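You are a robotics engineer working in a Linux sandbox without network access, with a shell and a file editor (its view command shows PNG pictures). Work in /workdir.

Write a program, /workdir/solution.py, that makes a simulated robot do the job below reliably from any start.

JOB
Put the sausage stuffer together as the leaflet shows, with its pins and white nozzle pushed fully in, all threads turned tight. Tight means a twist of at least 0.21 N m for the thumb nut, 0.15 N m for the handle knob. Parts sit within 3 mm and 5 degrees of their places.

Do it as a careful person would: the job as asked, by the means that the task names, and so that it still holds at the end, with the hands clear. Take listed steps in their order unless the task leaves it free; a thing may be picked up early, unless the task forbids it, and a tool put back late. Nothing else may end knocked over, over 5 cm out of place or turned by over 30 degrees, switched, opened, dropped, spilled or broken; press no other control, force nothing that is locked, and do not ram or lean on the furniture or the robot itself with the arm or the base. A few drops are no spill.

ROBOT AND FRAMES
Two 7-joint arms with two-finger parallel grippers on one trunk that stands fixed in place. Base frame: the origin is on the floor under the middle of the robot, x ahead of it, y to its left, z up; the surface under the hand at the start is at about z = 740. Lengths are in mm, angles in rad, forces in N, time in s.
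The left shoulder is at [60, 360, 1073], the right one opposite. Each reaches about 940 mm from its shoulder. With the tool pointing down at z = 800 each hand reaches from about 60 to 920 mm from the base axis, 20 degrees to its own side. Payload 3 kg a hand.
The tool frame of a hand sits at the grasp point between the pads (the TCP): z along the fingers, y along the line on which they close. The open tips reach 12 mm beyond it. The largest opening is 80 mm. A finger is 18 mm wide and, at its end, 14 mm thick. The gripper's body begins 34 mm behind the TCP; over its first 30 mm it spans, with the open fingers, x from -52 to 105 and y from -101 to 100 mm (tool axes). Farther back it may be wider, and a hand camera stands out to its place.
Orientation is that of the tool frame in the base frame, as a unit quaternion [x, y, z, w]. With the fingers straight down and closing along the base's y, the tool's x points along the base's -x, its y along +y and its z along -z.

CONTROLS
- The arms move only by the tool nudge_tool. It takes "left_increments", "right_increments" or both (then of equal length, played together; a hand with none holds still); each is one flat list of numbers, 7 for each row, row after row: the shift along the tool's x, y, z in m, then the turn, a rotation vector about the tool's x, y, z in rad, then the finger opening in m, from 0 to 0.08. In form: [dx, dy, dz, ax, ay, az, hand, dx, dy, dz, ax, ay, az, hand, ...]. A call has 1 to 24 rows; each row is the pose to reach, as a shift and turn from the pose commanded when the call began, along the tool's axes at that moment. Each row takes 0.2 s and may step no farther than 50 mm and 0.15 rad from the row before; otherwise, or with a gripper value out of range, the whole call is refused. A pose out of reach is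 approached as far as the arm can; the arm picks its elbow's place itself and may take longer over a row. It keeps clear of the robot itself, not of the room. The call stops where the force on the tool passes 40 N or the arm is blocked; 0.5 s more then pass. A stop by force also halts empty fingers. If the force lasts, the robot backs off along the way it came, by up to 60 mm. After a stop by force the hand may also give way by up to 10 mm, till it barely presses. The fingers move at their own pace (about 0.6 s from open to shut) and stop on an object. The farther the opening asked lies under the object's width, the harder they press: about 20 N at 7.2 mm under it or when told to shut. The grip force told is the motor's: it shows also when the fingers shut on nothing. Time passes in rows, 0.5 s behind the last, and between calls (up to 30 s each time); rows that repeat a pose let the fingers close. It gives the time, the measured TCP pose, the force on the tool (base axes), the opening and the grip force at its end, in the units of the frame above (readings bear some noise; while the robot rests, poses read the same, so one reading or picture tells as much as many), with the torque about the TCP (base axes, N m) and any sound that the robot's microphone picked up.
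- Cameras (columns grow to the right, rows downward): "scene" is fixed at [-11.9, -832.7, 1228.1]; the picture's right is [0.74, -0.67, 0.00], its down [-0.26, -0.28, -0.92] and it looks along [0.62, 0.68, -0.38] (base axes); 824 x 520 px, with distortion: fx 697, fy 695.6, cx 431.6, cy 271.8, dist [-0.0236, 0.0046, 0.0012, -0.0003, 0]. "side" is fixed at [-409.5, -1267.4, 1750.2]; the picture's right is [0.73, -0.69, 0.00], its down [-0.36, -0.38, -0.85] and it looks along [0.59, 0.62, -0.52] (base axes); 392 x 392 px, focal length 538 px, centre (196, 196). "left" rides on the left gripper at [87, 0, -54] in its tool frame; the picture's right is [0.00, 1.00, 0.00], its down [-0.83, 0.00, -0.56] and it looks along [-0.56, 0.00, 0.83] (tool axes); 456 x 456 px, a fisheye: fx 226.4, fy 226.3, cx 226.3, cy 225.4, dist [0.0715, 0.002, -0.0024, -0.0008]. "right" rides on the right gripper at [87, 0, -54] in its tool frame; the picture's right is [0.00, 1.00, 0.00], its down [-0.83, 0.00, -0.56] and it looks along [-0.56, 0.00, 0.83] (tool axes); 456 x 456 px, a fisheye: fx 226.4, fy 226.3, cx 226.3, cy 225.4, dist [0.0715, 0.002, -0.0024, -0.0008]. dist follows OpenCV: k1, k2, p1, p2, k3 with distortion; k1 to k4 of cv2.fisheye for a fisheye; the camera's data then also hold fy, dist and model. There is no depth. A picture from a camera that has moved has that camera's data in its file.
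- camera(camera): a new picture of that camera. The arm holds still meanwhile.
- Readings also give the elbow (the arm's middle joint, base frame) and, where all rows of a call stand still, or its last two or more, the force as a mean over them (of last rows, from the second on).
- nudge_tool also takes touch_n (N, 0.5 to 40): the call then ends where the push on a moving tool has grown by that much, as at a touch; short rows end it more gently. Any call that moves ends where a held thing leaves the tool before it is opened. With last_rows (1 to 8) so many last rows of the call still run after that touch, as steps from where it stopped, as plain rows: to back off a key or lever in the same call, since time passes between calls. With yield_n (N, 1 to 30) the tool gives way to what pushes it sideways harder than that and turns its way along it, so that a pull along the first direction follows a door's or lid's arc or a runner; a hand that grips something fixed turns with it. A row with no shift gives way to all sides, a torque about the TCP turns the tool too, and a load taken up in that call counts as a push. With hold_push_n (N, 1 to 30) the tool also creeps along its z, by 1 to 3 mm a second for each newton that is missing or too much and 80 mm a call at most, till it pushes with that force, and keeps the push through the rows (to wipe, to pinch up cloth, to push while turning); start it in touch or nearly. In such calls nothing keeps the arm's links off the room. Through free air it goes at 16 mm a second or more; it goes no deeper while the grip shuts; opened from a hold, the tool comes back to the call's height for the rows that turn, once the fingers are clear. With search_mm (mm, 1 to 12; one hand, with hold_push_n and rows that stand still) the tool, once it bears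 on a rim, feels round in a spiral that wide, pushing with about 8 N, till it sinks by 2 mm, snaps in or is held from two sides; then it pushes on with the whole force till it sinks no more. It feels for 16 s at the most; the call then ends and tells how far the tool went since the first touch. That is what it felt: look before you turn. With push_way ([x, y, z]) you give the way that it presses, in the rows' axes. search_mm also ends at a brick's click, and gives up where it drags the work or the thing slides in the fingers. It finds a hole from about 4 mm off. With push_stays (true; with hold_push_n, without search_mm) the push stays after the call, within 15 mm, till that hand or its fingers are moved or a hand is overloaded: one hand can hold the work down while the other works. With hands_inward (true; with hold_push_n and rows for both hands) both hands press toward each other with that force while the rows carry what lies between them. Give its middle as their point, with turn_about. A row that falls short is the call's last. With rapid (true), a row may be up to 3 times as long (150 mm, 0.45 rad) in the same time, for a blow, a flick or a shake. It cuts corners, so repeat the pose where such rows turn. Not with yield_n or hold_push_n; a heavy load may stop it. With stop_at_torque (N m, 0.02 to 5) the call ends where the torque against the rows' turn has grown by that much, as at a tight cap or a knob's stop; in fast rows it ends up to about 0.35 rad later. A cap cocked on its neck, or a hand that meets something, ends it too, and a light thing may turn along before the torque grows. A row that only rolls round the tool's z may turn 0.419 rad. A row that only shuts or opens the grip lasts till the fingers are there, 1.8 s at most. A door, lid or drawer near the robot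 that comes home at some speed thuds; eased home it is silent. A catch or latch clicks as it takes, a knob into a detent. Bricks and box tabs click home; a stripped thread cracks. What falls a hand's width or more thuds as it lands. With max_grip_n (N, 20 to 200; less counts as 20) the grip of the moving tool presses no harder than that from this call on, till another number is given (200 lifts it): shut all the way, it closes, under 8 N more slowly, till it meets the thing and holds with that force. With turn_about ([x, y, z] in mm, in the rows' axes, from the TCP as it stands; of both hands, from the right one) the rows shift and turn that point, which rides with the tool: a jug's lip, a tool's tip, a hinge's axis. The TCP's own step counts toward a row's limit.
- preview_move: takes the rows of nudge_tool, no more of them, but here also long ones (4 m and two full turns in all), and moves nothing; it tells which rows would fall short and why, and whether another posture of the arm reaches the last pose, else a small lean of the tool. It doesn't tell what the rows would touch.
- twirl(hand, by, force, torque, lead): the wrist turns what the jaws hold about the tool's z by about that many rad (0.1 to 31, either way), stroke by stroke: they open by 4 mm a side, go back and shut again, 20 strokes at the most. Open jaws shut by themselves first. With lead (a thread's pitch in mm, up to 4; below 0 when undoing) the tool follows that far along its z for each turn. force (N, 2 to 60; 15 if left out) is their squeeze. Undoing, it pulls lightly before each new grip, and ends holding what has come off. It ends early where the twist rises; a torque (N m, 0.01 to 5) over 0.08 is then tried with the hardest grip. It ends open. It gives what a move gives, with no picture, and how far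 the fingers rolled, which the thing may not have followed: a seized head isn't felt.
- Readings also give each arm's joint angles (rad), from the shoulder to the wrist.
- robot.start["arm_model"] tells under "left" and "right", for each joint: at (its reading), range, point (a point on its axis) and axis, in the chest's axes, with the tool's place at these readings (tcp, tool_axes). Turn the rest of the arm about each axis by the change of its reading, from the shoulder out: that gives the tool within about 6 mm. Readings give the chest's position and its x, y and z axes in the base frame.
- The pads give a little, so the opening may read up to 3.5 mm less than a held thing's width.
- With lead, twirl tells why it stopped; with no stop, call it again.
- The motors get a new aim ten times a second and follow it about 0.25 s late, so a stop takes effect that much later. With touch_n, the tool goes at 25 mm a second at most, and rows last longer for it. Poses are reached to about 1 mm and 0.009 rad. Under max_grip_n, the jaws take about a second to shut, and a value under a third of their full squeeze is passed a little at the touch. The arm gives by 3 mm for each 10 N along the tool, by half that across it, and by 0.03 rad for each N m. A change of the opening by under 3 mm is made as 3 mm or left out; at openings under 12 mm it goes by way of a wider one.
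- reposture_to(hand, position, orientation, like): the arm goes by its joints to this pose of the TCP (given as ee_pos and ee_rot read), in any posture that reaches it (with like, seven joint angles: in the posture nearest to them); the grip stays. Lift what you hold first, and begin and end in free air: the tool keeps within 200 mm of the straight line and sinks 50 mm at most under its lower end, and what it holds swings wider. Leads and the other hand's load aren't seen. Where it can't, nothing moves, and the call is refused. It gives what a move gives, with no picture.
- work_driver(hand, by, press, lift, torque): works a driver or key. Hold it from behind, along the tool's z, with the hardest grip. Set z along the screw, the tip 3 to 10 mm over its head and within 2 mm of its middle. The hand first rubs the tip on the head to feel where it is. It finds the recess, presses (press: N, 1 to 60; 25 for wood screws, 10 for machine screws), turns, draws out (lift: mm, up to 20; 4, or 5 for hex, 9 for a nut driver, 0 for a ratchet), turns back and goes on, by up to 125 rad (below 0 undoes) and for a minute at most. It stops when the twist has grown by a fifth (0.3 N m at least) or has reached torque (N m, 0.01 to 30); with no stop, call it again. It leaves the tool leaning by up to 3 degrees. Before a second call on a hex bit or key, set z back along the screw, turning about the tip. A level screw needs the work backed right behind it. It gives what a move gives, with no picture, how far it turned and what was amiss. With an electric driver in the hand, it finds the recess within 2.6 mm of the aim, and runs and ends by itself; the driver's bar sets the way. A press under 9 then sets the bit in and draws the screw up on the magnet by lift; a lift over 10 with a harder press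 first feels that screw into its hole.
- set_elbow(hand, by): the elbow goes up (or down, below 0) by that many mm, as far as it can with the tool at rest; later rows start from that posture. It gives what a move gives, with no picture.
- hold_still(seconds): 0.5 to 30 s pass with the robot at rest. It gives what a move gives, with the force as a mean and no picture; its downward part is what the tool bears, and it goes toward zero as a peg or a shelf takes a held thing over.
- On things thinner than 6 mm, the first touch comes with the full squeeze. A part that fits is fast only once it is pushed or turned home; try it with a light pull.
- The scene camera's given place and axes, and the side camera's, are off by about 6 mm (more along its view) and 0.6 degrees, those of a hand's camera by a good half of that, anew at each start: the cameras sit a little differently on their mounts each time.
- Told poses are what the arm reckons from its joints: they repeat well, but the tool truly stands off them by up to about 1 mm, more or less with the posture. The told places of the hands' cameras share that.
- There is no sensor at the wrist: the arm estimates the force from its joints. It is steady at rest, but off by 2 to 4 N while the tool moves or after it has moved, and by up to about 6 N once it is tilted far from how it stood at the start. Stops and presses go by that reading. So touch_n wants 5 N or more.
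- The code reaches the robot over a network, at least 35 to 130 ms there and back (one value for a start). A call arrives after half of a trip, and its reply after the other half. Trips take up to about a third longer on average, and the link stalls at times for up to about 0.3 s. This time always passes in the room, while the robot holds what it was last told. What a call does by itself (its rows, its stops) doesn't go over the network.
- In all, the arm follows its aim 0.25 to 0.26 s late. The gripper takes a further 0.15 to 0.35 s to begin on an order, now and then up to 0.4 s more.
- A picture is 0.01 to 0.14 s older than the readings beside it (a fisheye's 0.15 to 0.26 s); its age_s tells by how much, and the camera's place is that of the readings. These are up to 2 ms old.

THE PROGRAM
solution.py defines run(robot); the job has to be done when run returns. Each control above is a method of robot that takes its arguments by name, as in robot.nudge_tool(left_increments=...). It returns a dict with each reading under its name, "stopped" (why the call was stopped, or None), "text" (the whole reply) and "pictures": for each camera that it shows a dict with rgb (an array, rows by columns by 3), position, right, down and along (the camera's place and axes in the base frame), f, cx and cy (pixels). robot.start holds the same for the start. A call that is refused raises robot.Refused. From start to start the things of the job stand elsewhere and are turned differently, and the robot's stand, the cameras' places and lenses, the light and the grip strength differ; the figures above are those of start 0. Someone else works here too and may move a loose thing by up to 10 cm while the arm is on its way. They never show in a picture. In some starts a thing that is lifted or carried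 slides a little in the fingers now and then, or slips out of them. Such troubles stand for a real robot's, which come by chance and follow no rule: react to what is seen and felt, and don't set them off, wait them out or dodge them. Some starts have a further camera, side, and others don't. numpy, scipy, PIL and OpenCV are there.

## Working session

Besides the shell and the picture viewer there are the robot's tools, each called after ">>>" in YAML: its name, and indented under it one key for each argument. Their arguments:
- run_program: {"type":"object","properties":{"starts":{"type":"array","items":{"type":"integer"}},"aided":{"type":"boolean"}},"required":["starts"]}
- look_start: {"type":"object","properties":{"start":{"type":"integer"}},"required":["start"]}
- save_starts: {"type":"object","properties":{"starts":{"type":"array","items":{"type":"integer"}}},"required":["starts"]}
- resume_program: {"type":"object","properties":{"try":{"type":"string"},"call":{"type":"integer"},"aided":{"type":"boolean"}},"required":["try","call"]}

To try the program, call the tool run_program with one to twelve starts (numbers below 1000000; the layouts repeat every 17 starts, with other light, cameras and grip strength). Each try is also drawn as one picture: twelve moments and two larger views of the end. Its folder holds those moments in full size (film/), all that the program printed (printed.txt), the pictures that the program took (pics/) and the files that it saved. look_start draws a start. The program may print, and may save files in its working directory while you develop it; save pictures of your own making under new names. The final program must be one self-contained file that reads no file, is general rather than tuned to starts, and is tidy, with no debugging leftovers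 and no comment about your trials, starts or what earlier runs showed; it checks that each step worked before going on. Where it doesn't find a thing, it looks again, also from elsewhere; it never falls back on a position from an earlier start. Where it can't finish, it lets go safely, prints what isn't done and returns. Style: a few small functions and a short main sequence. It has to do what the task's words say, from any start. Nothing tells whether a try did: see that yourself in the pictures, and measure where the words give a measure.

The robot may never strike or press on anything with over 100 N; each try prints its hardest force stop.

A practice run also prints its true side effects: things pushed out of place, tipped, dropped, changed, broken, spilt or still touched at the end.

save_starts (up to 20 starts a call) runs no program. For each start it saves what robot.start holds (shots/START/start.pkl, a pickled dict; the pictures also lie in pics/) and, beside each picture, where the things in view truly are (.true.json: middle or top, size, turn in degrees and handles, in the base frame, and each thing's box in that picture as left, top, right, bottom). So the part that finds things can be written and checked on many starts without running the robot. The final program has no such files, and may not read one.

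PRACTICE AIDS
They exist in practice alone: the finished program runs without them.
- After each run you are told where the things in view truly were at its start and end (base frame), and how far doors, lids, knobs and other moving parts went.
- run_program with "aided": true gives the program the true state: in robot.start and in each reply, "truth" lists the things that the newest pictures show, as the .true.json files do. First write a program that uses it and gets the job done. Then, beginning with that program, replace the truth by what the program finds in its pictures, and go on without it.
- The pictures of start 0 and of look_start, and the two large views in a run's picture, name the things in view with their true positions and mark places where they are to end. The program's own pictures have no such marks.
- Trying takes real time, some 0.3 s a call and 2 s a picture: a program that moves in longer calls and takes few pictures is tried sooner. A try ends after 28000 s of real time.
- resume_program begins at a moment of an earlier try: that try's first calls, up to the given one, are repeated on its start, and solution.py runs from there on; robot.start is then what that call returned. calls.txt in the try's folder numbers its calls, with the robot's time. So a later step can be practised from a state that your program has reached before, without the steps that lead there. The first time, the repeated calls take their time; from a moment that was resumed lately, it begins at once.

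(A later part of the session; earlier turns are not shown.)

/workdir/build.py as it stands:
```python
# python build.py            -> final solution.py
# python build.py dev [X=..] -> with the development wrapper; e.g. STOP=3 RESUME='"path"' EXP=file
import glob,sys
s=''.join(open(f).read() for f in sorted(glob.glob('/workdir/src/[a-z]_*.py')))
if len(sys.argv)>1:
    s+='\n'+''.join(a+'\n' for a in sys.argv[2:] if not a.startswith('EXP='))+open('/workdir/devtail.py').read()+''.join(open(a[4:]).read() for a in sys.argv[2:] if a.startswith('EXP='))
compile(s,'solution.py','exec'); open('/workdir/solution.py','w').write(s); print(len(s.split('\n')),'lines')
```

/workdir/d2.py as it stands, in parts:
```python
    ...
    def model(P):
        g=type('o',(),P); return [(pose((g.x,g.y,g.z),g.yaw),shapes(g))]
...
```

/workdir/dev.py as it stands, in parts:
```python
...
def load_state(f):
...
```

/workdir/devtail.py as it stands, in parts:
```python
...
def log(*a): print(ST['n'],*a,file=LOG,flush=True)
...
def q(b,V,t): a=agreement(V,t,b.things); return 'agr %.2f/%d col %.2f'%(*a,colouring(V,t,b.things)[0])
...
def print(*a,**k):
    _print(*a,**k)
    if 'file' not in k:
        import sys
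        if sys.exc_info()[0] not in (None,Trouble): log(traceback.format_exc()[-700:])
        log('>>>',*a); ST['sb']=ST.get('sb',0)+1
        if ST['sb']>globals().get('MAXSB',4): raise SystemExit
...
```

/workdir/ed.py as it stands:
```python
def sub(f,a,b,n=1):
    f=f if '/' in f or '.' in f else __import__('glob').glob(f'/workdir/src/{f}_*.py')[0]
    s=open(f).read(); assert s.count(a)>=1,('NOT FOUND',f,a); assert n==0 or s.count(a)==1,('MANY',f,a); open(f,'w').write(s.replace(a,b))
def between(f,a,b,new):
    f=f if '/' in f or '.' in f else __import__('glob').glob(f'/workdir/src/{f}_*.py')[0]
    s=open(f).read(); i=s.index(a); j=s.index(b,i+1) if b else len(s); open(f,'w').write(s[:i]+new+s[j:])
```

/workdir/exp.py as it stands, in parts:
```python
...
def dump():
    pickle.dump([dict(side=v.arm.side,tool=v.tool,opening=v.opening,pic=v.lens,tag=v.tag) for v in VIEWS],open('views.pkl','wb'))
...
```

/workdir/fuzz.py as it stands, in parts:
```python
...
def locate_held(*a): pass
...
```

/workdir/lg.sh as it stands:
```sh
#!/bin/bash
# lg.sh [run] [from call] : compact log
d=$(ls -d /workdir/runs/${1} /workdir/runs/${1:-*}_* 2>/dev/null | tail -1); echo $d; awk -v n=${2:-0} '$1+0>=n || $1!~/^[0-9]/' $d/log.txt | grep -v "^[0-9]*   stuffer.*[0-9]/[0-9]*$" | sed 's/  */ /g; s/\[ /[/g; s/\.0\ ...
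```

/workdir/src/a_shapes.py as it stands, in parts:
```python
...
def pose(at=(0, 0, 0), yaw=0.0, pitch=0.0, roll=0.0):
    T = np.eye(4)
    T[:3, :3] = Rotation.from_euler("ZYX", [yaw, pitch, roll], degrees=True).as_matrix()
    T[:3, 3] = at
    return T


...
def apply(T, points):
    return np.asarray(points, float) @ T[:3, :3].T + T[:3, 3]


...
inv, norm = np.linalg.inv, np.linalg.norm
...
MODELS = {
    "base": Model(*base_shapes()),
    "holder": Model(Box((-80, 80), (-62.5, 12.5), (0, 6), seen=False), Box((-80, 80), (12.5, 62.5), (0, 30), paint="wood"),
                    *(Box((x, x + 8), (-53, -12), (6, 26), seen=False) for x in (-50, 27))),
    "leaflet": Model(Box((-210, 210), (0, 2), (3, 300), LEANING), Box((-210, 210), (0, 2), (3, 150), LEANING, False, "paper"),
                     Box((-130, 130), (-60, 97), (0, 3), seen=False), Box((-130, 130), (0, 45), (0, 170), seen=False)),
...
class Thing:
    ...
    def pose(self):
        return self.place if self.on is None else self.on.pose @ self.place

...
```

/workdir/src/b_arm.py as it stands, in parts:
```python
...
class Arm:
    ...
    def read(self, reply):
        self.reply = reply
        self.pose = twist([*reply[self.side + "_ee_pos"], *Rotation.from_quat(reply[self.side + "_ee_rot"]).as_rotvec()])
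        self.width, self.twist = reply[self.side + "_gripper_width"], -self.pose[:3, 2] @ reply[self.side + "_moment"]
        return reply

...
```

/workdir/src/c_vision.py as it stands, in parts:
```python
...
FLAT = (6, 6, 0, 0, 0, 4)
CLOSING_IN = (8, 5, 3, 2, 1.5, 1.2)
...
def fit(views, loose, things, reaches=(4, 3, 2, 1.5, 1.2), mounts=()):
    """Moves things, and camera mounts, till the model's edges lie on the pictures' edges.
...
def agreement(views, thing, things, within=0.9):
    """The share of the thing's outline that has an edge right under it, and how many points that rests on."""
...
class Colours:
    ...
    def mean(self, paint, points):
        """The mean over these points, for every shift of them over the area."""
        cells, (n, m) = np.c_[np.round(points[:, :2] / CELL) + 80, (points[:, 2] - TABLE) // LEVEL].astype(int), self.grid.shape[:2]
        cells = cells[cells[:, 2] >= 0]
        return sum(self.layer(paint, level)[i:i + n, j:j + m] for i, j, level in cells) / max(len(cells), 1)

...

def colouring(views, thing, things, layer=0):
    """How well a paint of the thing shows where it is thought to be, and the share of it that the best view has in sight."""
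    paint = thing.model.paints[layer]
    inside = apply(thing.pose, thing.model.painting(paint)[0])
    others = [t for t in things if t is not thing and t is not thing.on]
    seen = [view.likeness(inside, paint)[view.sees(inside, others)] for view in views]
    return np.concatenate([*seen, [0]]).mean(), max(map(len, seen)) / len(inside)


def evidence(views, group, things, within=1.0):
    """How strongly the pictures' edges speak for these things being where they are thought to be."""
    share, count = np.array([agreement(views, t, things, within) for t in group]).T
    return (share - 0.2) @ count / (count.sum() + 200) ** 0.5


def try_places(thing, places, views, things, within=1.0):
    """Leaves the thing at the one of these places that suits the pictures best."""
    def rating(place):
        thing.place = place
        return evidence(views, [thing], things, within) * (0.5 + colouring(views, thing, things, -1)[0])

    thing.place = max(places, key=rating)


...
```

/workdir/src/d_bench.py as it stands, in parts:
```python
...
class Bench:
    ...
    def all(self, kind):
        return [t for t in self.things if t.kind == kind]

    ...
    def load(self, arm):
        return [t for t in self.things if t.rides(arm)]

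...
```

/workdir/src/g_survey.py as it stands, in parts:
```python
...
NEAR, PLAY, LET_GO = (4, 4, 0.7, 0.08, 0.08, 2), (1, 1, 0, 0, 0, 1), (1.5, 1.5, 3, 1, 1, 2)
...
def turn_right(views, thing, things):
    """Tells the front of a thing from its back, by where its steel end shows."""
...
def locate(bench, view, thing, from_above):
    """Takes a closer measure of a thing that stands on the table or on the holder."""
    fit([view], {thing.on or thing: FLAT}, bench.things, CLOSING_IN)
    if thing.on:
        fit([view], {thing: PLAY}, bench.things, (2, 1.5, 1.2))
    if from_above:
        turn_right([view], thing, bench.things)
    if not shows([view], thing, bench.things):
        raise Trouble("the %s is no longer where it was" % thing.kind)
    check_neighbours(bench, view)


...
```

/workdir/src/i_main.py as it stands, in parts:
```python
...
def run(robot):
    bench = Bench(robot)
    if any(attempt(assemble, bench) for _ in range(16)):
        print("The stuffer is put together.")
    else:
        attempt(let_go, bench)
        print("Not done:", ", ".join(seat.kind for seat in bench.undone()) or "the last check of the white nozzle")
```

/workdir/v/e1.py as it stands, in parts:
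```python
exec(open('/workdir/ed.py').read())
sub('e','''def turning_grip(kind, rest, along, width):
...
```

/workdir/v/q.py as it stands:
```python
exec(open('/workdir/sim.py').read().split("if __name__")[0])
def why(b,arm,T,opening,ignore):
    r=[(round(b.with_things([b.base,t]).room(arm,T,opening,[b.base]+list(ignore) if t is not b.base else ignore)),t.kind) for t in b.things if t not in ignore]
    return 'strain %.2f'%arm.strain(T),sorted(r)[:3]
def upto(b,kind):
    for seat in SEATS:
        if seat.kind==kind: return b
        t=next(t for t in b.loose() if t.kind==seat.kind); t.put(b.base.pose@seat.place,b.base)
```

View /workdir/v/a.jpg

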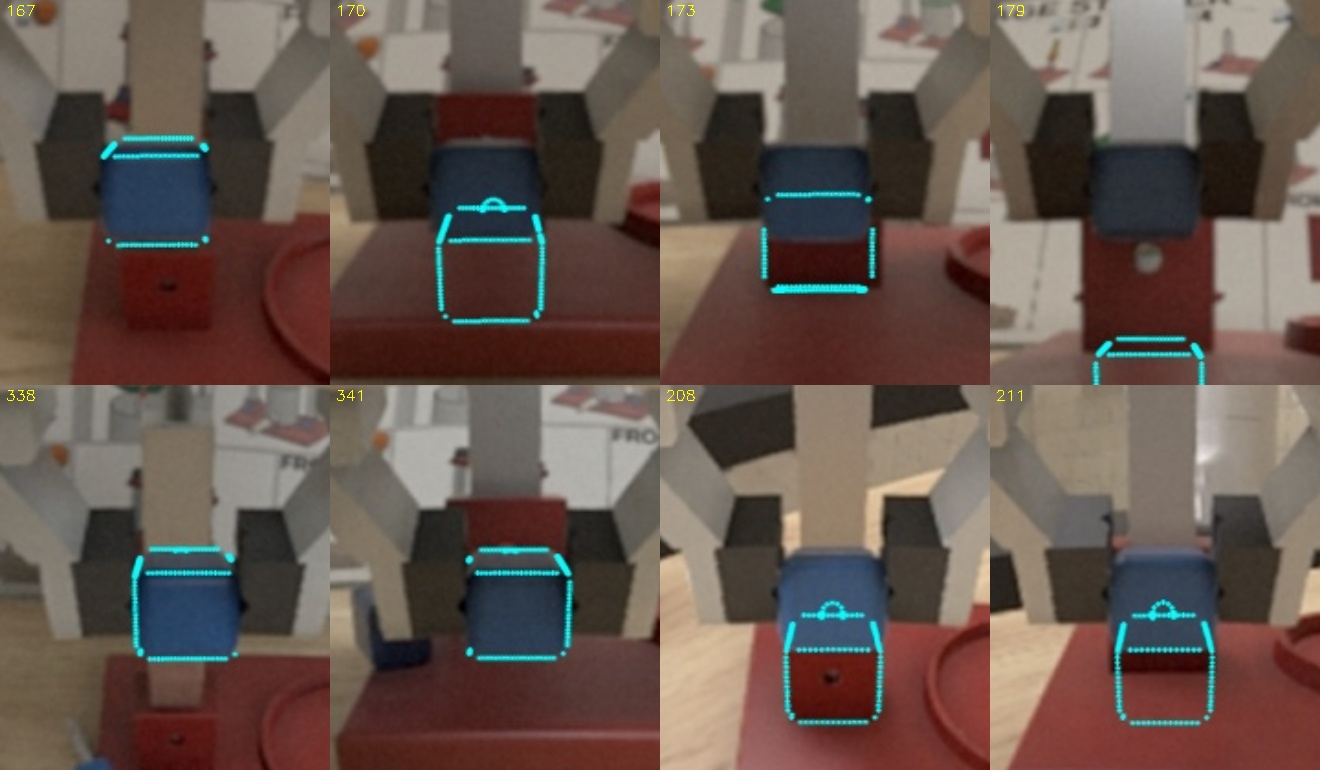

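```bash
cd /workdir && for r in 53 55; do n=$(grep -m1 "STEP 3" runs/067_start$r/log.txt | cut -d' ' -f1); m=$(grep -m1 "STEP 5" runs/067_start$r/log.txt | cut -d' ' -f1); ./lg.sh 067_start$r $n 150 400 | awk -v m=$m '$1<=m' | grep -v "ELBOW\|feel left 2[0-9]\|feel left 1[0-9]\|stuffer\|unwind" | awk '!($2=="held" && $3!="SLID" && c++>3) {print} $2=="take"{c=0}' | cut -c1-130 | head -60; done
```

```text
/workdir/runs/067_start53
290 TRUE column [-88.1 0.7 104] y-180 t0 z16.0; column [88.2 -0.1 104] y-180 t0 z16.0;
290 STEP 3 pin
290 PLAN pin to [483 125] left from [435 -144] grip 2 cost 12 t 476/552
294 locate pin [-0.1 0 -0 0] 0.69/112 col 0.48 e [1 1 0] t0
297 locate pin [-1.4 0 0 0] 0.66/133 col 0.67 e [-0 2 0] t0
299 feel left -0.1 free F [-0.3 -0.6 -0.3]
301 take True width 17.4
305 held [0.4 -0.6 -0.6 0 -0.1 0] 0.73/181 col 0.73 e [-2 -0 -1] t0
307 feel left 2.4 touch F [-0.5 -0.4 1.2]
309 PLAN pin SEAT right from [483 125] grip 0 cost 9 t 512/586
314 locate pin [0.8 0 1.3 0] 0.77/114 col 0.75 e [-1 1 0] t0
317 locate pin [-0.4 0 -0.7 -0] 0.72/122 col 0.70 e [-2 0 0] t0
319 feel left -0.3 free F [-0.2 0.1 0.5]
321 take True width 17.4
326 held SLID [-0.1 -0.7 29.2 0 0 -0] [-0 -0 0 0 -0 0] 0.53/124 col 0.00 e [1 0 26] t28
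329 held SLID [5.9 -0.3 -0.1 0 12 -0] [-0 -0 -0 0 -0 0] 0.51/156 col 0.00 e [-0 -1 33] t4
330 !! nudge_tool right hand out of reach, approached as far as the arm can: row 11 (row 11: the arm is stretched; short by 4 mm a
332 held [-0.5 -0.6 -0.7 0 -0 -0] 0.35/155 col 0.00 e [4 1 31] t4
333 !! nudge_tool right hand out of reach, approached as far as the arm can: row 1 (row 1: the arm is stretched; short by 5 mm and
334 !! nudge_tool right hand out of reach, approached as far as the arm can: row 1 (row 1: the arm is stretched; short by 5 mm and
335 !! nudge_tool right hand out of reach, approached as far as the arm can: row 1 (row 1: the arm is stretched; short by 5 mm and
338 held SLID [-3.5 -0.5 -3 0 20 -0] [0 -0 0 -0 -0 0] 0.49/148 col 0.00 e [-7 -6 36] t7
340 !! nudge_tool right hand out of reach, approached as far as the arm can: row 1 (row 1: the arm is stretched; short by 4 mm and
340 >>> Setback: the right arm stopped: it cannot get there
345 held SLID [19.7 -0 20.6 0 0 -0] [-0 0 0 -0 -0 0] 0.28/148 col 0.00 e [-5 2 65] t12
347 feel left -0.3 free F [-1.3 0.8 0.3]
363 examine pin True at [381.3 -124.2 748] tip 90 fill 0.59 0.36/441 col 0.59 e [-2 0 0] t0
404 examine pin True at [379.8 -122.4 748] tip 90 fill 0.60 0.35/442 col 0.58 e [-1 -2 0] t0
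404 SURVEY done t 700/803 [1.1 1.4 7.3 -0.2 0.2 0] [-3.2 0.7 -4.2 0.2 -0.3 0.3]
404 STEP 3 pin
404 PLAN pin SEAT right from [379 -122] grip 0 cost 19 t 700/804
411 locate pin [1.6 0 -0.9 0] 0.70/114 col 0.74 e [-1 -3 0] t0
414 locate pin [-0.4 0 -1.4 0] 0.89/122 col 0.75 e [1 -4 0] t0
416 feel left 0.8 free F [-1.6 0.3 0.7]
418 take True width 17.4
422 held SLID [-0 -0.2 19.8 0 -0 -0] [-0 0 0 0 0 -0] 0.46/173 col 0.08 e [1 2 21] t24
425 held SLID [3.4 0.8 7.6 -0 -0 0] [0 0 -0 0 -0 0] 0.36/185 col 0.00 e [8 7 24] t4
428 held [-0.3 0.2 -0.2 -0 -0 0] 0.30/185 col 0.00 e [8 7 24] t4
432 feel left 9.3 touch F [0.2 1.4 -0.7]
434 held [0.5 0 0.6 -0 0 0] 0.26/149 col 0.00 e [9 7 23] t8
439 feel left 9.9 touch F [1 0.3 -1.6]
444 feel left 9.9 touch F [-0.5 2 -1]
446 held [0.6 0.1 0.6 -0 0 0] 0.30/149 col 0.00 e [9 7 22] t9
451 feel left 9.6 touch F [-0.6 1.3 -2.2]
456 feel left 9.6 touch F [0.9 2.1 -1.9]
458 held [0.2 -0 0.2 0 0 -0] 0.23/149 col 0.00 e [8 7 22] t9
463 feel left 8.9 touch F [0 1.2 1.8]
468 feel left 9.2 touch F [0.7 0.4 -0.7]
475 feel left 9.8 touch F [0.6 1.1 -0.1]
480 feel left 9.7 touch F [0.7 1.4 0.1]
487 feel left 9.7 touch F [1.1 3.2 -0.4]
499 feel left 9.8 touch F [1.3 1.7 0.5]
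504 feel left 9.7 touch F [0.8 1.5 -1.3]
506 held SLID [5.2 -0 11.6 -0 0 0] [0 0 0 -0 -0 -0] 0.26/101 col 0.00 e [8 8 34] t9
511 feel left 9.3 touch F [0.6 2 0.2]
516 feel left 9.2 touch F [0.8 0.3 -2.8]
523 feel left 8.9 touch F [0.5 2.1 -1.2]
528 feel left 9.1 touch F [-0.4 1.9 -1.3]
535 feel left 9.3 touch F [1.6 0.9 -0.1]
/workdir/runs/067_start55
138 TRUE column [88.6 -0.8 104] y0 t0 z16.0; column [-87.5 -0.3 104] y-180 t0 z16.0;
138 STEP 3 pin
138 PLAN pin SEAT left from [431 132] grip 0 cost 7 t 223/306
143 locate pin [0.1 0 -0.1 0] 0.87/112 col 0.75 e [1 0 0] t0
146 locate pin [0.5 0 -0.9 -0] 0.81/123 col 0.81 e [-0 0 0] t0
148 feel left -0.2 free F [0.7 -0.8 0.1]
150 take True width 17.3
153 held [-0.5 0.5 -0.3 -0 0 -0] 0.50/116 col 0.32 e [-1 1 -0] t24
156 held [-0.6 0.9 0.1 -0 0 -0] 0.58/110 col 0.22 e [-1 0 -0] t0
159 held [-0.4 0.4 -0.4 -0 0 -0] 0.49/114 col 0.24 e [-1 0 0] t1
163 feel left 3.8 touch F [1.9 -1.1 0.5]
167 TRUE pin [-87.5 -19.5 39] y0 t3 z30.0;
174 TRUE pin [-87.5 -19.5 39] y0 t3 z30.0;
176 feel left 0.5 free F [0.9 -0.9 -0.9]
178 feel left 5.6 touch F [2.6 1.5 -0.7]
183 TRUE pin [-88.4 -12.3 40] y-1 t2 z31.0;
185 feel left -0 free F [1.3 -0.5 1.9]
187 feel left 7.5 touch F [2.5 -0.6 -0.1]
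192 TRUE pin [-88.4 -12.3 40] y-2 t2 z31.0;
192 STEP 4 pin
192 PLAN pin to [446 125] left from [578 115] grip 3 cost 9 t 315/399
197 locate pin [1.1 0 2.1 -0] 0.66/131 col 0.80 e [-0 -0 0] t0
200 locate pin [0.3 0 -1.8 -0] 0.65/226 col 0.72 e [1 -1 0] t0
202 feel left -0.9 free F [-0.1 -2 1.3]
204 take True width 17.3
207 held [-0.1 0.2 -0.7 0 0 -0] 0.69/213 col 0.54 e [1 -0 -1] t0
209 feel left 2.9 touch F [0 -0.8 0.7]
211 PLAN pin SEAT left from [446 125] grip 0 cost 3 t 349/435
215 locate pin [-0.8 0 0.4 -0] 0.75/115 col 0.44 e [1 -0 0] t0
218 locate pin [-0.4 0 2.1 0] 0.17/121 col 0.00 e [-61 32 0] t0
218 take None width 42.1
218 >>> Setback: the pin is no longer where it was
247 search pin True [386.2 154.9 748] up 0.00 0.60/200 col 0.76 e [1 1 0] t0
258 examine pin True at [387.6 155.4 748] tip 90 fill 0.72 0.58/374 col 0.65 e [0 1 0] t0
258 SURVEY done t 429/510 [-0.8 1.3 -4.6 -0.6 0 -0.1] [-1.7 1.2 -5 0.3 -0.1 -0]
258 STEP 4 pin
258 PLAN pin to [371 100] right from [387 155] grip 6 cost 13 t 429/511
264 locate pin [0.6 0 -1.1 0] 0.52/131 col 0.79 e [1 -0 0] t0
267 locate pin [-1.2 0 0.4 0] 0.53/160 col 0.82 e [1 1 0] t0
269 feel left -0.2 free F [-0.3 -0.5 -0.4]
271 take True width 59.1
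274 held [-0.8 0.5 -0.9 -0 -0 0] 0.47/286 col 0.69 e [0 -0 -1] t1
276 feel left 3.1 touch F [-0.6 0.4 0.3]
278 PLAN pin SEAT left from [371 100] grip 0 cost 4 t 472/552
284 locate pin [-1.6 0 4.3 -0] 0.75/117 col 0.30 e [-0 1 0] t0
287 locate pin [0 0 -0.1 -0] 0.88/120 col 0.35 e [-0 1 0] t0
289 feel left 0.2 free F [0.8 0.6 1.3]
291 take True width 17.3
294 held SLID [0.2 -0 19.3 0 -0 0] [0 0 0 -0 -0 -0] 0.50/120 col 0.02 e [0 -0 19] t24
297 held [0.1 -0.3 -0 0 -0 0] 0.26/120 col 0.04 e [-1 7 17] t0
300 held [-0.2 -0 -0.3 0 -0 0] 0.25/120 col 0.05 e [-1 8 17] t0
306 held [-0.1 -0.1 -0.1 0 -0 0] 0.28/102 col 0.03 e [-1 7 18] t1
318 held [-0 -0.2 -0.1 0 -0 0] 0.30/102 col 0.03 e [-2 8 18] t1
409 >>> Setback: the pin does not go in
416 feel left -0.2 free F [-0.9 -2 1]
429 examine pin True at [795.1 297.4 748] tip 90 fill 0.44 0.53/432 col 0.41 e [-1 1 0] t0
469 examine pin True at [792.7 299.2 748] tip 90 fill 0.61 0.36/527 col 0.47 e [1 -1 0] t0
469 SURVEY done t 753/923 [-1 1.3 -4.7 -0.5 0 -0] [-2 1 -5.3 0.2 -0.1 -0]
469 STEP 4 pin
```

```bash
cd /workdir && export OMP_NUM_THREADS=1 && cat > v/t18.py <<'E'
exec(open('/workdir/v/q.py').read())
S=collections.defaultdict(list); L=[]
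for f in sorted(glob.glob('/workdir/runs/06[57]_*/h[0-9]*.pkl')):
    b=load_state(f); v=b.view; p=b.load(v.arm)
    if not p: continue
    p=p[0]; T=[np.array(u['centre']) for u in b.truth if NAMES.get(u['name'])==p.kind]
    if not T: continue
    err=min(norm(c-apply(p.pose,p.model.middle)) for c in T); L.append((f,p.kind,err))
    if err<4: S[p.kind].append([colouring([v],p,b.things,i)[0] for i in range(len(p.model.paints))])
pickle.dump(L,open('/workdir/v/held.pkl','wb'))
for k,v in S.items(): print(k,len(v),MODELS[k].paints,np.percentile(v,[2,20,50,90],axis=0).T.round(2).tolist(), 'off:',sum(l[1]==k and l[2]>=4 for l in L))
E
timeout 550 python v/t18.py
```

```text
yellow nozzle 69 ['yellow'] [[0.43, 0.53, 0.64, 0.78]] off: 0
column 154 ['steel'] [[0.02, 0.03, 0.06, 0.48]] off: 4
pin 172 ['blue', 'steel'] [[0.19, 0.33, 0.49, 0.8], [0.0, 0.0, 0.0, 0.37]] off: 73
barrel 70 ['black', 'metal', 'steel'] [[0.18, 0.41, 0.51, 0.6], [0.05, 0.08, 0.12, 0.22], [0.38, 0.53, 0.61, 0.68]] off: 0
white nozzle 61 ['white'] [[0.08, 0.2, 0.27, 0.35]] off: 5
plunger 49 ['white', 'metal'] [[0.67, 0.73, 0.76, 0.79], [0.51, 0.57, 0.63, 0.7]] off: 13
cover 82 ['green'] [[0.41, 0.49, 0.55, 0.63]] off: 0
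bar 84 ['red'] [[0.32, 0.5, 0.58, 0.67]] off: 0
nut 160 ['black', 'dark'] [[0.31, 0.44, 0.52, 0.65], [0.34, 0.47, 0.57, 0.81]] off: 0
handle 152 ['brown'] [[0.03, 0.22, 0.32, 0.4]] off: 1
knob 79 ['orange'] [[0.5, 0.57, 0.61, 0.69]] off: 0
```

```bash
cd /workdir && export OMP_NUM_THREADS=1 && cat > v/e2.py <<'E'
exec(open('/workdir/ed.py').read())
sub('c','''    """Leaves the thing at the one of these places that suits the pictures best."""
    def rating(place):
        thing.place = place
        return evidence(views, [thing], things, within) * (0.5 + colouring(views, thing, things, -1)[0])

    thing.place = max(places, key=rating)
''','''    """Leaves the thing at the one of these places that suits the edges best, among those that have its colour."""
    def rating(place):
        thing.place = place
        return evidence(views, [thing], things, within), max(colouring(views, thing, things, paint)[0] for paint in thing.model.paints)

    edges, colours = np.array([rating(place) for place in places]).T
    thing.place = places[np.argmax(np.where(colours > 0.65 * colours.max() - 0.1, edges * (0.5 + colours), -np.inf))]
''')
sub('c','''def colouring(views, thing, things, layer=0):''','''def colouring(views, thing, things, paint=None):''')
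sub('c','''    paint = thing.model.paints[layer]
''','''    paint = paint or thing.model.paints[0]
''')
E
python v/e2.py; python build.py; cat > v/t19.py <<'E'
exec(open('/workdir/v/q.py').read())
import re
L=pickle.load(open('/workdir/v/held.pkl','rb')); L.sort(key=lambda l:(l[0].split('/h')[0],int(l[0].split('/h')[-1][:-4])))
E=collections.defaultdict(list); last=None; good=None
for f,kind,err in L[int(sys.argv[1])::1]:
    b=load_state(f); v=b.view; p=b.load(v.arm)[0]; n=int(f.split('/h')[-1][:-4]); run=f.split('/')[-2]
    takes=[int(l.split()[0]) for l in open(os.path.dirname(f)+'/log.txt') if ' take True' in l]; key=run,max(t for t in takes if t<=n)
    if key!=last: last=key; good=p.place; c=0
    c+=1
    if c>3 or (hash(key)%3 and kind!='pin' and err<4 and c==1): c=9; continue
    p.place=p.gripped=good
    T=[np.array(u['centre']) for u in b.truth if NAMES.get(u['name'])==p.kind]; e=lambda:min(norm(c-apply(p.pose,p.model.middle)) for c in T)
    e0=e()
    try: locate_held(b,v,p)
    except Trouble as t: print(run,n,t); continue
    good=p.gripped; E[kind].append(e())
    if e()>4.5 or e0>5: print(run[-11:],n,kind,'%.0f->%.0f'%(e0,e()),'agr %.2f'%agreement([v],p,b.things)[0],flush=True)
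print({k:(len(v),np.mean(v).round(1)) for k,v in E.items()})
E
timeout 570 python v/t19.py 0
```

```text
1839 lines
065_start39 373 pin 4->5 agr 0.70
065_start39 508 plunger 8->3 agr 0.53
065_start40 199 pin 5->5 agr 0.60
065_start42 337 plunger 15->16 agr 0.31
065_start42 340 plunger 16->6 agr 0.61
065_start42 343 plunger 6->4 agr 0.76
065_start43 427 plunger 6->2 agr 0.66
065_start45 370 plunger 12->6 agr 0.61
065_start45 373 plunger 6->4 agr 0.76
067_start51 461 white nozzle 1->5 agr 0.67
067_start53 615 pin 5->5 agr 0.45
067_start53 636 pin 6->5 agr 0.49
067_start53 639 pin 5->6 agr 0.50
067_start53 642 pin 5->5 agr 0.51
067_start55 297 pin 4->5 agr 0.37
067_start56 429 plunger 10->3 agr 0.68
067_start60 140 column 25->26 agr 0.76
067_start60 143 column 25->2 agr 0.75
067_start60 446 plunger 14->4 agr 0.67
067_start61 208 pin 5->6 agr 0.48
067_start61 211 pin 5->1 agr 0.67
067_start61 343 pin 5->5 agr 0.61
067_start61 346 pin 7->6 agr 0.51
067_start62 245 pin 3->8 agr 0.69
067_start62 248 pin 8->9 agr 0.74
067_start62 251 pin 8->8 agr 0.73
067_start62 320 pin 5->5 agr 0.68
067_start62 323 pin 4->5 agr 0.71
{'yellow nozzle': (21, np.float64(3.2)), 'column': (45, np.float64(2.2)), 'pin': (183, np.float64(2.3)), 'plunger': (33, np.float64(2.7)), 'nut': (47, np.float64(1.3)), 'knob': (13, np.float64(1.4)), 'white nozzle': (21, np.float64(2.3)), 'bar': (25, np.float64(1.6)), 'barrel': (15, np.float64(1.9)), 'handle': (13, np.float64(1.4)), 'cover': (15, np.float64(2.2))}
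```

```bash
cd /workdir && export OMP_NUM_THREADS=1 && cat > v/t20.py <<'E'
exec(open('/workdir/v/q.py').read())
E=collections.defaultdict(list)
for d in sorted(glob.glob('/workdir/runs/06[57]_*')):
    F=sorted(glob.glob(d+'/l[0-9]*.pkl'),key=lambda f:int(f.split('/l')[-1][:-4])); ns=[int(f.split('/l')[-1][:-4]) for f in F]
    kinds={int(l.split()[0]):' '.join(l.split('[')[0].split()[2:]) for l in open(d+'/log.txt') if l.split()[1:2]==['locate']}
    for f,n,m in zip(F[1:],ns[1:],ns):
        if n-m>4 or kinds[n]!=kinds[m]: continue
        b=load_state(f); v=b.view; t=min(b.all(kinds[n]),key=lambda t:norm(t.pose[:2,3]-v.tool[:2,3]))
        if t.on: continue
        T=[np.array(u['centre']) for u in b.truth if NAMES.get(u['name'])==t.kind]
        def e():
            c=apply(t.pose,t.model.middle); return ((min(T,key=lambda x:norm(x-c))-c)*[1,1,0])@v.tool[:3,:3]
        if not T or norm(e())>8: continue
        P=t.place; r=[e()]
        for loose,reach in ((FLAT,CLOSING_IN),((1.5,1.5,0,0,0,2),CLOSING_IN[2:]),((1,1,0,0,0,2),CLOSING_IN[3:])):
            t.place=P; fit([v],{t:loose},b.things,reach); r.append(e())
        E[t.kind+(' tilted' if v.tool[2,2]>-.95 else '')].append([(np.hypot(x[0],x[2]),abs(x[1])) for x in r])
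for k,v in sorted(E.items()): print(k,len(v),'mean',np.mean(v,0).round(1).tolist(),'max',np.max(v,0).round(1).tolist())
E
timeout 570 python v/t20.py
```

```text
bar 25 mean [[0.8, 1.0], [1.1, 0.8], [1.0, 0.8], [1.0, 0.8]] max [[2.7, 2.9], [2.1, 2.0], [2.1, 2.0], [2.9, 2.0]]
barrel 27 mean [[0.9, 1.0], [0.9, 1.0], [0.9, 0.9], [0.9, 0.9]] max [[3.4, 2.9], [3.7, 2.9], [3.5, 2.9], [3.5, 2.9]]
column 2 mean [[1.0, 1.8], [0.5, 1.4], [0.4, 1.7], [0.5, 1.7]] max [[1.2, 2.3], [0.6, 1.9], [0.6, 1.9], [0.5, 1.9]]
cover tilted 22 mean [[1.0, 0.8], [0.9, 0.8], [0.9, 0.8], [0.9, 0.8]] max [[3.2, 2.7], [2.6, 1.8], [2.6, 1.8], [2.6, 1.8]]
handle 28 mean [[1.0, 1.3], [1.5, 1.1], [1.3, 1.1], [1.2, 1.1]] max [[3.1, 2.5], [2.9, 2.8], [3.6, 2.8], [2.6, 2.7]]
handle tilted 1 mean [[0.4, 0.2], [0.2, 0.3], [0.2, 0.3], [0.2, 0.3]] max [[0.4, 0.2], [0.2, 0.3], [0.2, 0.3], [0.2, 0.3]]
knob 18 mean [[0.5, 0.7], [0.7, 0.7], [0.7, 0.8], [0.6, 0.8]] max [[1.3, 1.8], [2.0, 1.9], [2.0, 1.8], [1.5, 1.8]]
knob tilted 2 mean [[0.7, 0.6], [0.2, 1.3], [0.3, 0.8], [0.3, 0.8]] max [[1.0, 1.3], [0.3, 1.4], [0.3, 1.4], [0.3, 1.4]]
nut 63 mean [[0.7, 1.2], [0.7, 1.0], [0.7, 1.1], [0.6, 1.1]] max [[2.5, 3.2], [2.4, 3.0], [2.3, 3.0], [2.3, 3.0]]
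nut tilted 13 mean [[1.0, 0.8], [0.9, 1.0], [0.7, 0.9], [0.8, 0.9]] max [[2.7, 2.5], [2.4, 2.8], [2.4, 2.8], [2.4, 2.8]]
pin 25 mean [[0.9, 1.3], [1.4, 1.2], [0.9, 1.2], [0.9, 1.2]] max [[2.5, 3.3], [4.1, 3.8], [4.0, 3.7], [3.9, 3.6]]
pin tilted 57 mean [[1.1, 0.9], [1.8, 0.8], [1.4, 0.8], [1.2, 0.8]] max [[3.3, 3.4], [7.1, 3.0], [4.2, 3.5], [3.3, 3.5]]
plunger 16 mean [[0.7, 0.7], [0.6, 0.6], [0.6, 0.6], [0.6, 0.6]] max [[2.2, 2.1], [1.8, 2.2], [1.8, 2.2], [1.8, 2.2]]
plunger tilted 7 mean [[0.9, 1.5], [0.8, 1.5], [0.8, 1.5], [0.8, 1.5]] max [[2.0, 2.7], [1.7, 2.8], [1.7, 2.8], [1.7, 2.8]]
white nozzle 2 mean [[0.6, 0.6], [0.3, 0.9], [0.3, 0.8], [0.4, 0.8]] max [[0.6, 1.2], [0.5, 1.5], [0.6, 1.5], [0.5, 1.4]]
white nozzle tilted 1 mean [[1.6, 0.9], [1.0, 1.6], [1.1, 1.0], [1.3, 1.0]] max [[1.6, 0.9], [1.0, 1.6], [1.1, 1.0], [1.3, 1.0]]
```

```bash
cd /workdir && export OMP_NUM_THREADS=1 && cat > v/e3.py <<'E'
exec(open('/workdir/ed.py').read())
sub('g','''    fit([view], {thing.on or thing: FLAT}, bench.things, CLOSING_IN)
    if thing.on:
        fit([view], {thing: PLAY}, bench.things, (2, 1.5, 1.2))
    if from_above:
        turn_right([view], thing, bench.things)
''','''    if from_above or thing.on:
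        fit([view], {thing.on or thing: FLAT}, bench.things, CLOSING_IN)
        turn_right([view], thing, bench.things)
    fit([view], {thing: PLAY}, bench.things, CLOSING_IN[3:])
''')
E
python v/e3.py; python build.py; ./lg.sh 067_start62 440 170 40 | grep -v "unwind\|feel"; for r in 53 58; do grep -B7 -A6 "left the tool\|came down" runs/067_start$r/log.txt | grep -v "stuffer\|feel\|unwind\|!!\|STEP" | sed 's/  */ /g' | cut -c1-150 | tail -24; done
```

```text
1838 lines
/workdir/runs/067_start62
467 search plunger False [715.9 -368.5 -164.6] up 0.94 0.00/0 col 0.00 e [-92 137 823] t100
479 examine plunger True at [642.9 -264.1 762.8] tip 100 fill 0.25 0.57/985 col 0.18 e [0 1 -1] t100
479 SURVEY done t 734/905 [4.1 0.4 2.1 0.2 -0 0.2] [2.4 7.3 -9.4 -0 0.4 0.2]
479 STEP 7 plunger
479 >>> Setback: no way to bring the plunger to its place
508 search plunger False [693.8 -359 781.8] up -0.17 0.55/1303 col 0.26 e [1 1 -1] t100
521 examine plunger True at [642.7 -264 762.8] tip 100 fill 0.27 0.56/980 col 0.19 e [0 1 -1] t100
521 SURVEY done t 813/986 [4.3 0.4 1.8 0.2 -0 0.2] [2.4 7.4 -9.4 -0 0.4 0.2]
521 STEP 7 plunger
521 >>> Setback: no way to bring the plunger to its place
549 search plunger False [693.8 -358.9 781.8] up -0.17 0.55/1303 col 0.26 e [1 1 -1] t100
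561 examine plunger True at [643 -263.9 762.8] tip 100 fill 0.29 0.55/980 col 0.19 e [-0 1 -1] t100
561 SURVEY done t 890/1055 [4.2 0.4 1.7 0.2 -0 0.2] [2.3 7.5 -9.7 0 0.4 0.2]
561 STEP 7 plunger
561 >>> Setback: no way to bring the plunger to its place
590 search plunger False [693.9 -358.8 781.8] up -0.17 0.54/1298 col 0.25 e [1 1 -1] t100
602 examine plunger True at [643.2 -264.2 762.8] tip 100 fill 0.29 0.53/982 col 0.18 e [-0 1 -1] t100
602 SURVEY done t 964/1129 [4.3 0.4 2 0.2 -0 0.2] [2.3 7.3 -9.2 -0 0.4 0.2]
602 STEP 7 plunger
602 >>> Setback: no way to bring the plunger to its place
631 search plunger False [694.1 -359 781.8] up -0.17 0.53/1296 col 0.26 e [0 1 -1] t100
644 examine plunger True at [642.7 -263.9 762.8] tip 100 fill 0.28 0.55/982 col 0.18 e [0 1 -1] t100
644 SURVEY done t 1048/1201 [4.3 0.1 1.8 0.1 -0 0.2] [2.4 7.4 -9.6 -0 0.4 0.2]
644 STEP 7 plunger
644 >>> Setback: no way to bring the plunger to its place
673 search plunger False [694.1 -358.7 781.8] up -0.17 0.53/1304 col 0.26 e [1 1 -1] t100
685 examine plunger True at [642.7 -264.2 762.8] tip 100 fill 0.26 0.58/982 col 0.19 e [0 1 -1] t100
685 SURVEY done t 1128/1278 [4.1 0.4 2 0.1 -0 0.2] [2.1 7.2 -9.6 -0 0.4 0.1]
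685 STEP 7 plunger
685 >>> Setback: no way to bring the plunger to its place
713 search plunger False [694.4 -358.8 781.8] up -0.17 0.54/1296 col 0.26 e [0 1 -1] t100
725 examine plunger True at [643.2 -263.9 762.8] tip 100 fill 0.29 0.55/980 col 0.19 e [-0 1 -1] t100
725 SURVEY done t 1203/1347 [4 0.2 1.8 0.2 -0 0.2] [2 7.4 -9.4 0 0.4 0.2]
1235 TRUE nut [-88.4 0.5 189.0] y-136 t0 z178.0; nut [ 87.5 0.7 189.0] y19 t0 z178.0;
1235 PLAN handle SEAT right from [375.0 101.0] grip 0 cost 2 t 2387/2939
1240 locate handle [ 1.8 -1.4 0.0 -0.3] agr 0.72/166 col 0.85 true-est [-2.0 -1.0 0.0] yaw -99.0 tilt 0
1243 locate handle [1.8 0.3 0.0 0.1] agr 0.79/320 col 0.49 true-est [-2.0 -3.0 0.0] yaw -99.0 tilt 0
1247 take True width 25.7
1248 >>> Setback: the right arm stopped: stopped in row 5 (right hand): the held thing left the tool; the commanded pose is now the measured one
1279 search handle True [376.8 100.6 740.0] up 1.00 agr 0.79/271 col 0.45 true-est [-1.0 0.0 0.0] yaw -104.0 tilt 0
1290 examine handle True at [376.8 101.2 748.0] tip 0 fill -0.08 agr 0.58/502 col 0.20 true-est [-1.0 -0.0 0.0] yaw -104.0 tilt 0
1290 SURVEY done t 2482/3024 [ 1.1 1.1 7.5 -0.4 0.2 0.0] [-3.6 0.9 -3.6 0.1 -0.3 0.3]
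1290 PLAN handle SEAT right from [377.0 101.0] grip 0 cost 3 t 2482/3024
--
1443 TRUE knob [ -0.7 0.2 238.0] y-124 t0 z226.0;
1452 TRUE barrel [ -1.6 -15.1 73.0] y0 t0 z16.0; white nozzle [ -0.4 -107.5 38.0] y82 t93 z20.0;
1454 >>> Setback: the fingers came down on something at the white nozzle
1482 SURVEY done t 3019/4346 [ 1.1 1.1 7.3 -0.5 0.2 0.0] [-3.3 0.1 -4.2 -0.1 -0.3 0.2]
1486 TRUE barrel [ -1.6 -15.1 73.0] y0 t0 z16.0; white nozzle [ -0.4 -107.5 38.0] y82 t93 z20.0;
467 TRUE barrel [ -0.1 -13.2 73.0] y-1 t0 z16.0; plunger [ -0.1 0.1 130.0] y22 t0 z20.0;
467 PLAN cover SEAT right from [ 589.0 -489.0] grip 0 cost 2 t 787/947
470 locate cover [0.8 1.3 0.0 0.0] agr 0.88/318 col 0.86 true-est [0.0 0.0 0.0] yaw -77.0 tilt 0
473 locate cover [ 0.1 0.1 0.0 -0.0] agr 0.83/259 col 0.75 true-est [0.0 0.0 0.0] yaw -77.0 tilt 0
477 take True width 29.1
478 >>> Setback: the right arm stopped: stopped in row 14 (right hand): the held thing left the tool; the commanded pose is now the measured one
508 search cover True [ 596.5 -287.3 740.0] up 1.00 agr 0.72/874 col 0.77 true-est [-0.0 1.0 0.0] yaw -69.0 tilt 0
518 examine cover True at [ 595.7 -286.5 754.0] tip 0 fill 0.78 agr 0.54/1173 col 0.78 true-est [0.0 0.0 0.0] yaw -69.0 tilt 0
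518 SURVEY done t 866/1021 [-0.3 2.9 -3.1 -0.3 -0.2 -0.3] [-1.3 2.9 -5.6 0.1 0.0 0.1]
518 PLAN cover SEAT left from [ 596.0 -286.0] grip 0 cost 7 t 866/1022
525 locate cover [ 0.6 -0.2 0.0 0.0] agr 0.69/312 col 0.67 true-est [1.0 0.0 0.0] yaw -69.0 tilt 0
528 locate cover [ 1.5 -0.3 0.0 0.0] agr 0.80/264 col 0.49 true-est [2.0 0.0 0.0] yaw -69.0 tilt 0
532 take None width 0.0
532 >>> Setback: the left arm stopped: stopped in row 4 (left hand): the held thing left the tool; the commanded pose is now the measured one
564 search cover True [ 595.0 -284.8 740.0] up 1.00 agr 0.74/871 col 0.76 true-est [-0.0 1.0 0.0] yaw -70.0 tilt 0
574 examine cover True at [ 595.6 -283.8 754.0] tip 0 fill 0.78 agr 0.49/1171 col 0.77 true-est [-1.0 -0.0 0.0] yaw -70.0 tilt 0
574 SURVEY done t 969/1110 [-0.5 3.2 -3.0 -0.3 -0.2 -0.3] [-1.4 3.2 -5.7 0.2 -0.0 0.1]
574 PLAN cover SEAT right from [ 596.0 -284.0] grip 0 cost 12 t 969/1112
```

```bash
cd /workdir && cat v/drops.py | head -30; python v/drops.py 055 058 065 067 | cut -c1-150 | tail -60; cat v/x_drop.py
```

```text
import re,glob,sys,collections
S=collections.defaultdict(list)
for f in sorted(sum((glob.glob(f'/workdir/runs/{r}_*/log.txt') for r in sys.argv[1:]),[])):
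    L=open(f).read().split('\n'); kind=None; cur=None
    for l in L:
        m=re.search(r'PLAN (.*?) (SEAT|to \[).*grip (\d+)',l)
        if m: kind=m.group(1); g=m.group(3); cur=None
        m=re.search(r'^(\d+)\s+take (True|None) width ([\d.]+)',l)
        if m and kind: cur=[f.split('/')[-2][:3]+'/'+f.split('start')[1].split('/')[0],int(m.group(1)),float(m.group(3)),g,'']; S[kind].append(cur); 
        if '>>>' in l or 'TROUBLE' in l:
            if cur and ('left the tool' in l or 'not in the hand' in l): cur[4]='DROP+%d'%(int(l.split()[0])-cur[1])
            elif cur and cur[1]==int(l.split()[0]): S[kind].pop()
            cur=None
for k,v in S.items():
    print(k,len(v),'drops',[(c[0],c[2],'g'+c[3],c[4]) for c in v if c[4]])
    if k in('nut','knob'): print('    ok widths',sorted(collections.Counter(round(c[2]*2)/2 for c in v if not c[4]).items()))
nut 106 drops [('058/26', 30.6, 'g0', 'DROP+1'), ('058/34', 30.7, 'g0', 'DROP+1'), ('065/49', 31.2, 'g0', 'DROP+1'), ('065/49', 31.7, 'g0', 'DROP+2'),
    ok widths [(29.0, 1), (29.5, 29), (30.0, 10), (30.5, 12), (31.0, 18), (31.5, 12), (32.0, 15)]
barrel 49 drops [('058/29', 4.0, 'g0', 'DROP+1'), ('065/43', 4.2, 'g2', 'DROP+1')]
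pin 153 drops [('055/14', 17.4, 'g0', 'DROP+2'), ('055/3', 8.4, 'g6', 'DROP+0'), ('065/47', 17.6, 'g5', 'DROP+1')]
yellow nozzle 48 drops []
column 92 drops []
white nozzle 40 drops []
plunger 36 drops [('067/62', 13.6, 'g1', 'DROP+1')]
cover 38 drops [('058/27', 0.0, 'g2', 'DROP+0'), ('058/28', 0.0, 'g0', 'DROP+0'), ('058/28', 0.0, 'g0', 'DROP+0'), ('067/58', 29.1, 'g0', 'DROP+1'), (
bar 45 drops [('058/26', 31.6, 'g0', 'DROP+1'), ('058/34', 31.6, 'g0', 'DROP+1'), ('058/37', 31.7, 'g0', 'DROP+1')]
handle 41 drops [('067/53', 25.7, 'g0', 'DROP+1')]
knob 32 drops [('055/14', 1.6, 'g0', 'DROP+0'), ('065/47', 0.0, 'g0', 'DROP+0')]
    ok widths [(25.5, 1), (26.0, 4), (26.5, 2), (27.0, 3), (27.5, 15), (28.0, 5)]

def experiment(R):
    rng=np.random.default_rng(int(R.start['left_ee_pos'][0]*1000+R.start['right_ee_pos'][1]*10)%100000+11)
    b=Bench(R); survey(b); parts=b.loose(); out=[]; CL=[]
    def pack(v): return dict(side=v.arm.side,tool=v.tool,opening=v.opening,pic=v.lens,truth=ST['truth'])
    def true_of(t,near):
        U=[u for u in ST['truth'] if NAMES.get(u['name'])==t.kind and not any(o is not t and getattr(o,'kind_',o.kind)==t.kind and norm(apply(o.pose,o.model.middle)-u['centre'])<12 for o in b.things)]
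        return min(U,key=lambda u:norm(near[:2]-u['centre'][:2])) if U else None
    for i in rng.permutation(len(parts)):
        t=parts[i]
        try:
            h=cheapest(x._replace(cost=x.cost+x.grip.cost) for x in holds(b,t,t.pose,itertools.product(b.arms,GRIPS[t.kind])))
            if not h or not take(b,t,h): log('SKIP',t.kind); continue
            a=h.arm; seat=[s for s in SEATS if s.kind==t.kind][-1 if rng.random()<.5 else 0]
            goal=a.within_reach(shifted(a.pose,(b.base.pose@seat.place@pose(UP*(seat.stroke+12)))[:3,3]+60*UP-t.pose[:3,3]))
            way=b.route(a,goal); P=[T for x,y in zip((a.pose,*way),way) for T in a.line(x,y,25)]
            n=int(rng.random()**1.5*len(P)*.95)+1
            if n>4: a.move(*P[:n-3])
            Q=P[max(n-3,0) if n>4 else 0:n+2]; a.nudge(Q,[0]*(len(Q)-3)+[h.grip.opening]*3 if len(Q)>3 else [h.grip.opening]*len(Q)); a.jaws(h.grip.opening)
            at=apply(t.pose,t.model.middle); low=apply(t.pose,t.model.cloud)[:,2].min()-TABLE
            a.read(R.hold_still(seconds=3)); t.put(pose())
            a.move(a.within_reach(tool_pose((*a.pose[:2,3],max(a.pose[2,3],TABLE+330)),heading(-upright(a.pose)[:3,0]),-10)),step=40); b.look(a); u=true_of(t,at)
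            log('DROP',t.kind,'from %.0f at'%low,at[:2].round(),u and ('-> %s z %s tilt %s'%(np.round(u['centre'][:2]-at[:2]),np.array(u['foot_top_z'])-740,u['tilt']),'base gap %.0f holder gap %.0f'%tuple(o.model.distance(apply(inv(o.pose),[u['centre']]))[0] for o in (b.base,b.all('holder')[0]))))
            if u:
                r=t.model.radius*(.8 if u['tilt']>10 else .6); t.put(pose(u['centre'])); t.model=Model(Round(r,(TABLE-u['centre'][2],u['foot_top_z'][1]-u['centre'][2])))
                t.kind_=t.kind; t.kind='junk'; CL.append((b.things.index(t),at,u))
            else: CL.append((b.things.index(t),at,None))
        except Trouble as e:
            log('TROUBLE',t.kind,e)
            try: let_go(b)
            except Trouble as e: log('TROUBLE2',e); break
    let_go(b); ST['all']=[]; ST['tour']=[]
    for outlook,_ in OUTLOOKS[:1]: tour(b,outlook)
    D=dict(drops=CL,tour=[pack(v) for v in ST['tour']],truth=ST['all'],close={})
    for i,at,u in CL:
        if not u or u['centre'][2]<735: continue
        D['close'][i]=[]
        try: D['close'][i]=[pack(v) for v in inspect(b,np.array(u['centre'])+rng.normal(0,4,3))]
        except Trouble as e: log('TROUBLE3',e)
    for t in b.things: t.kind=getattr(t,'kind_',t.kind)
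    save(b,None,'z'); pickle.dump(D,open('drops.pkl','wb'))
```

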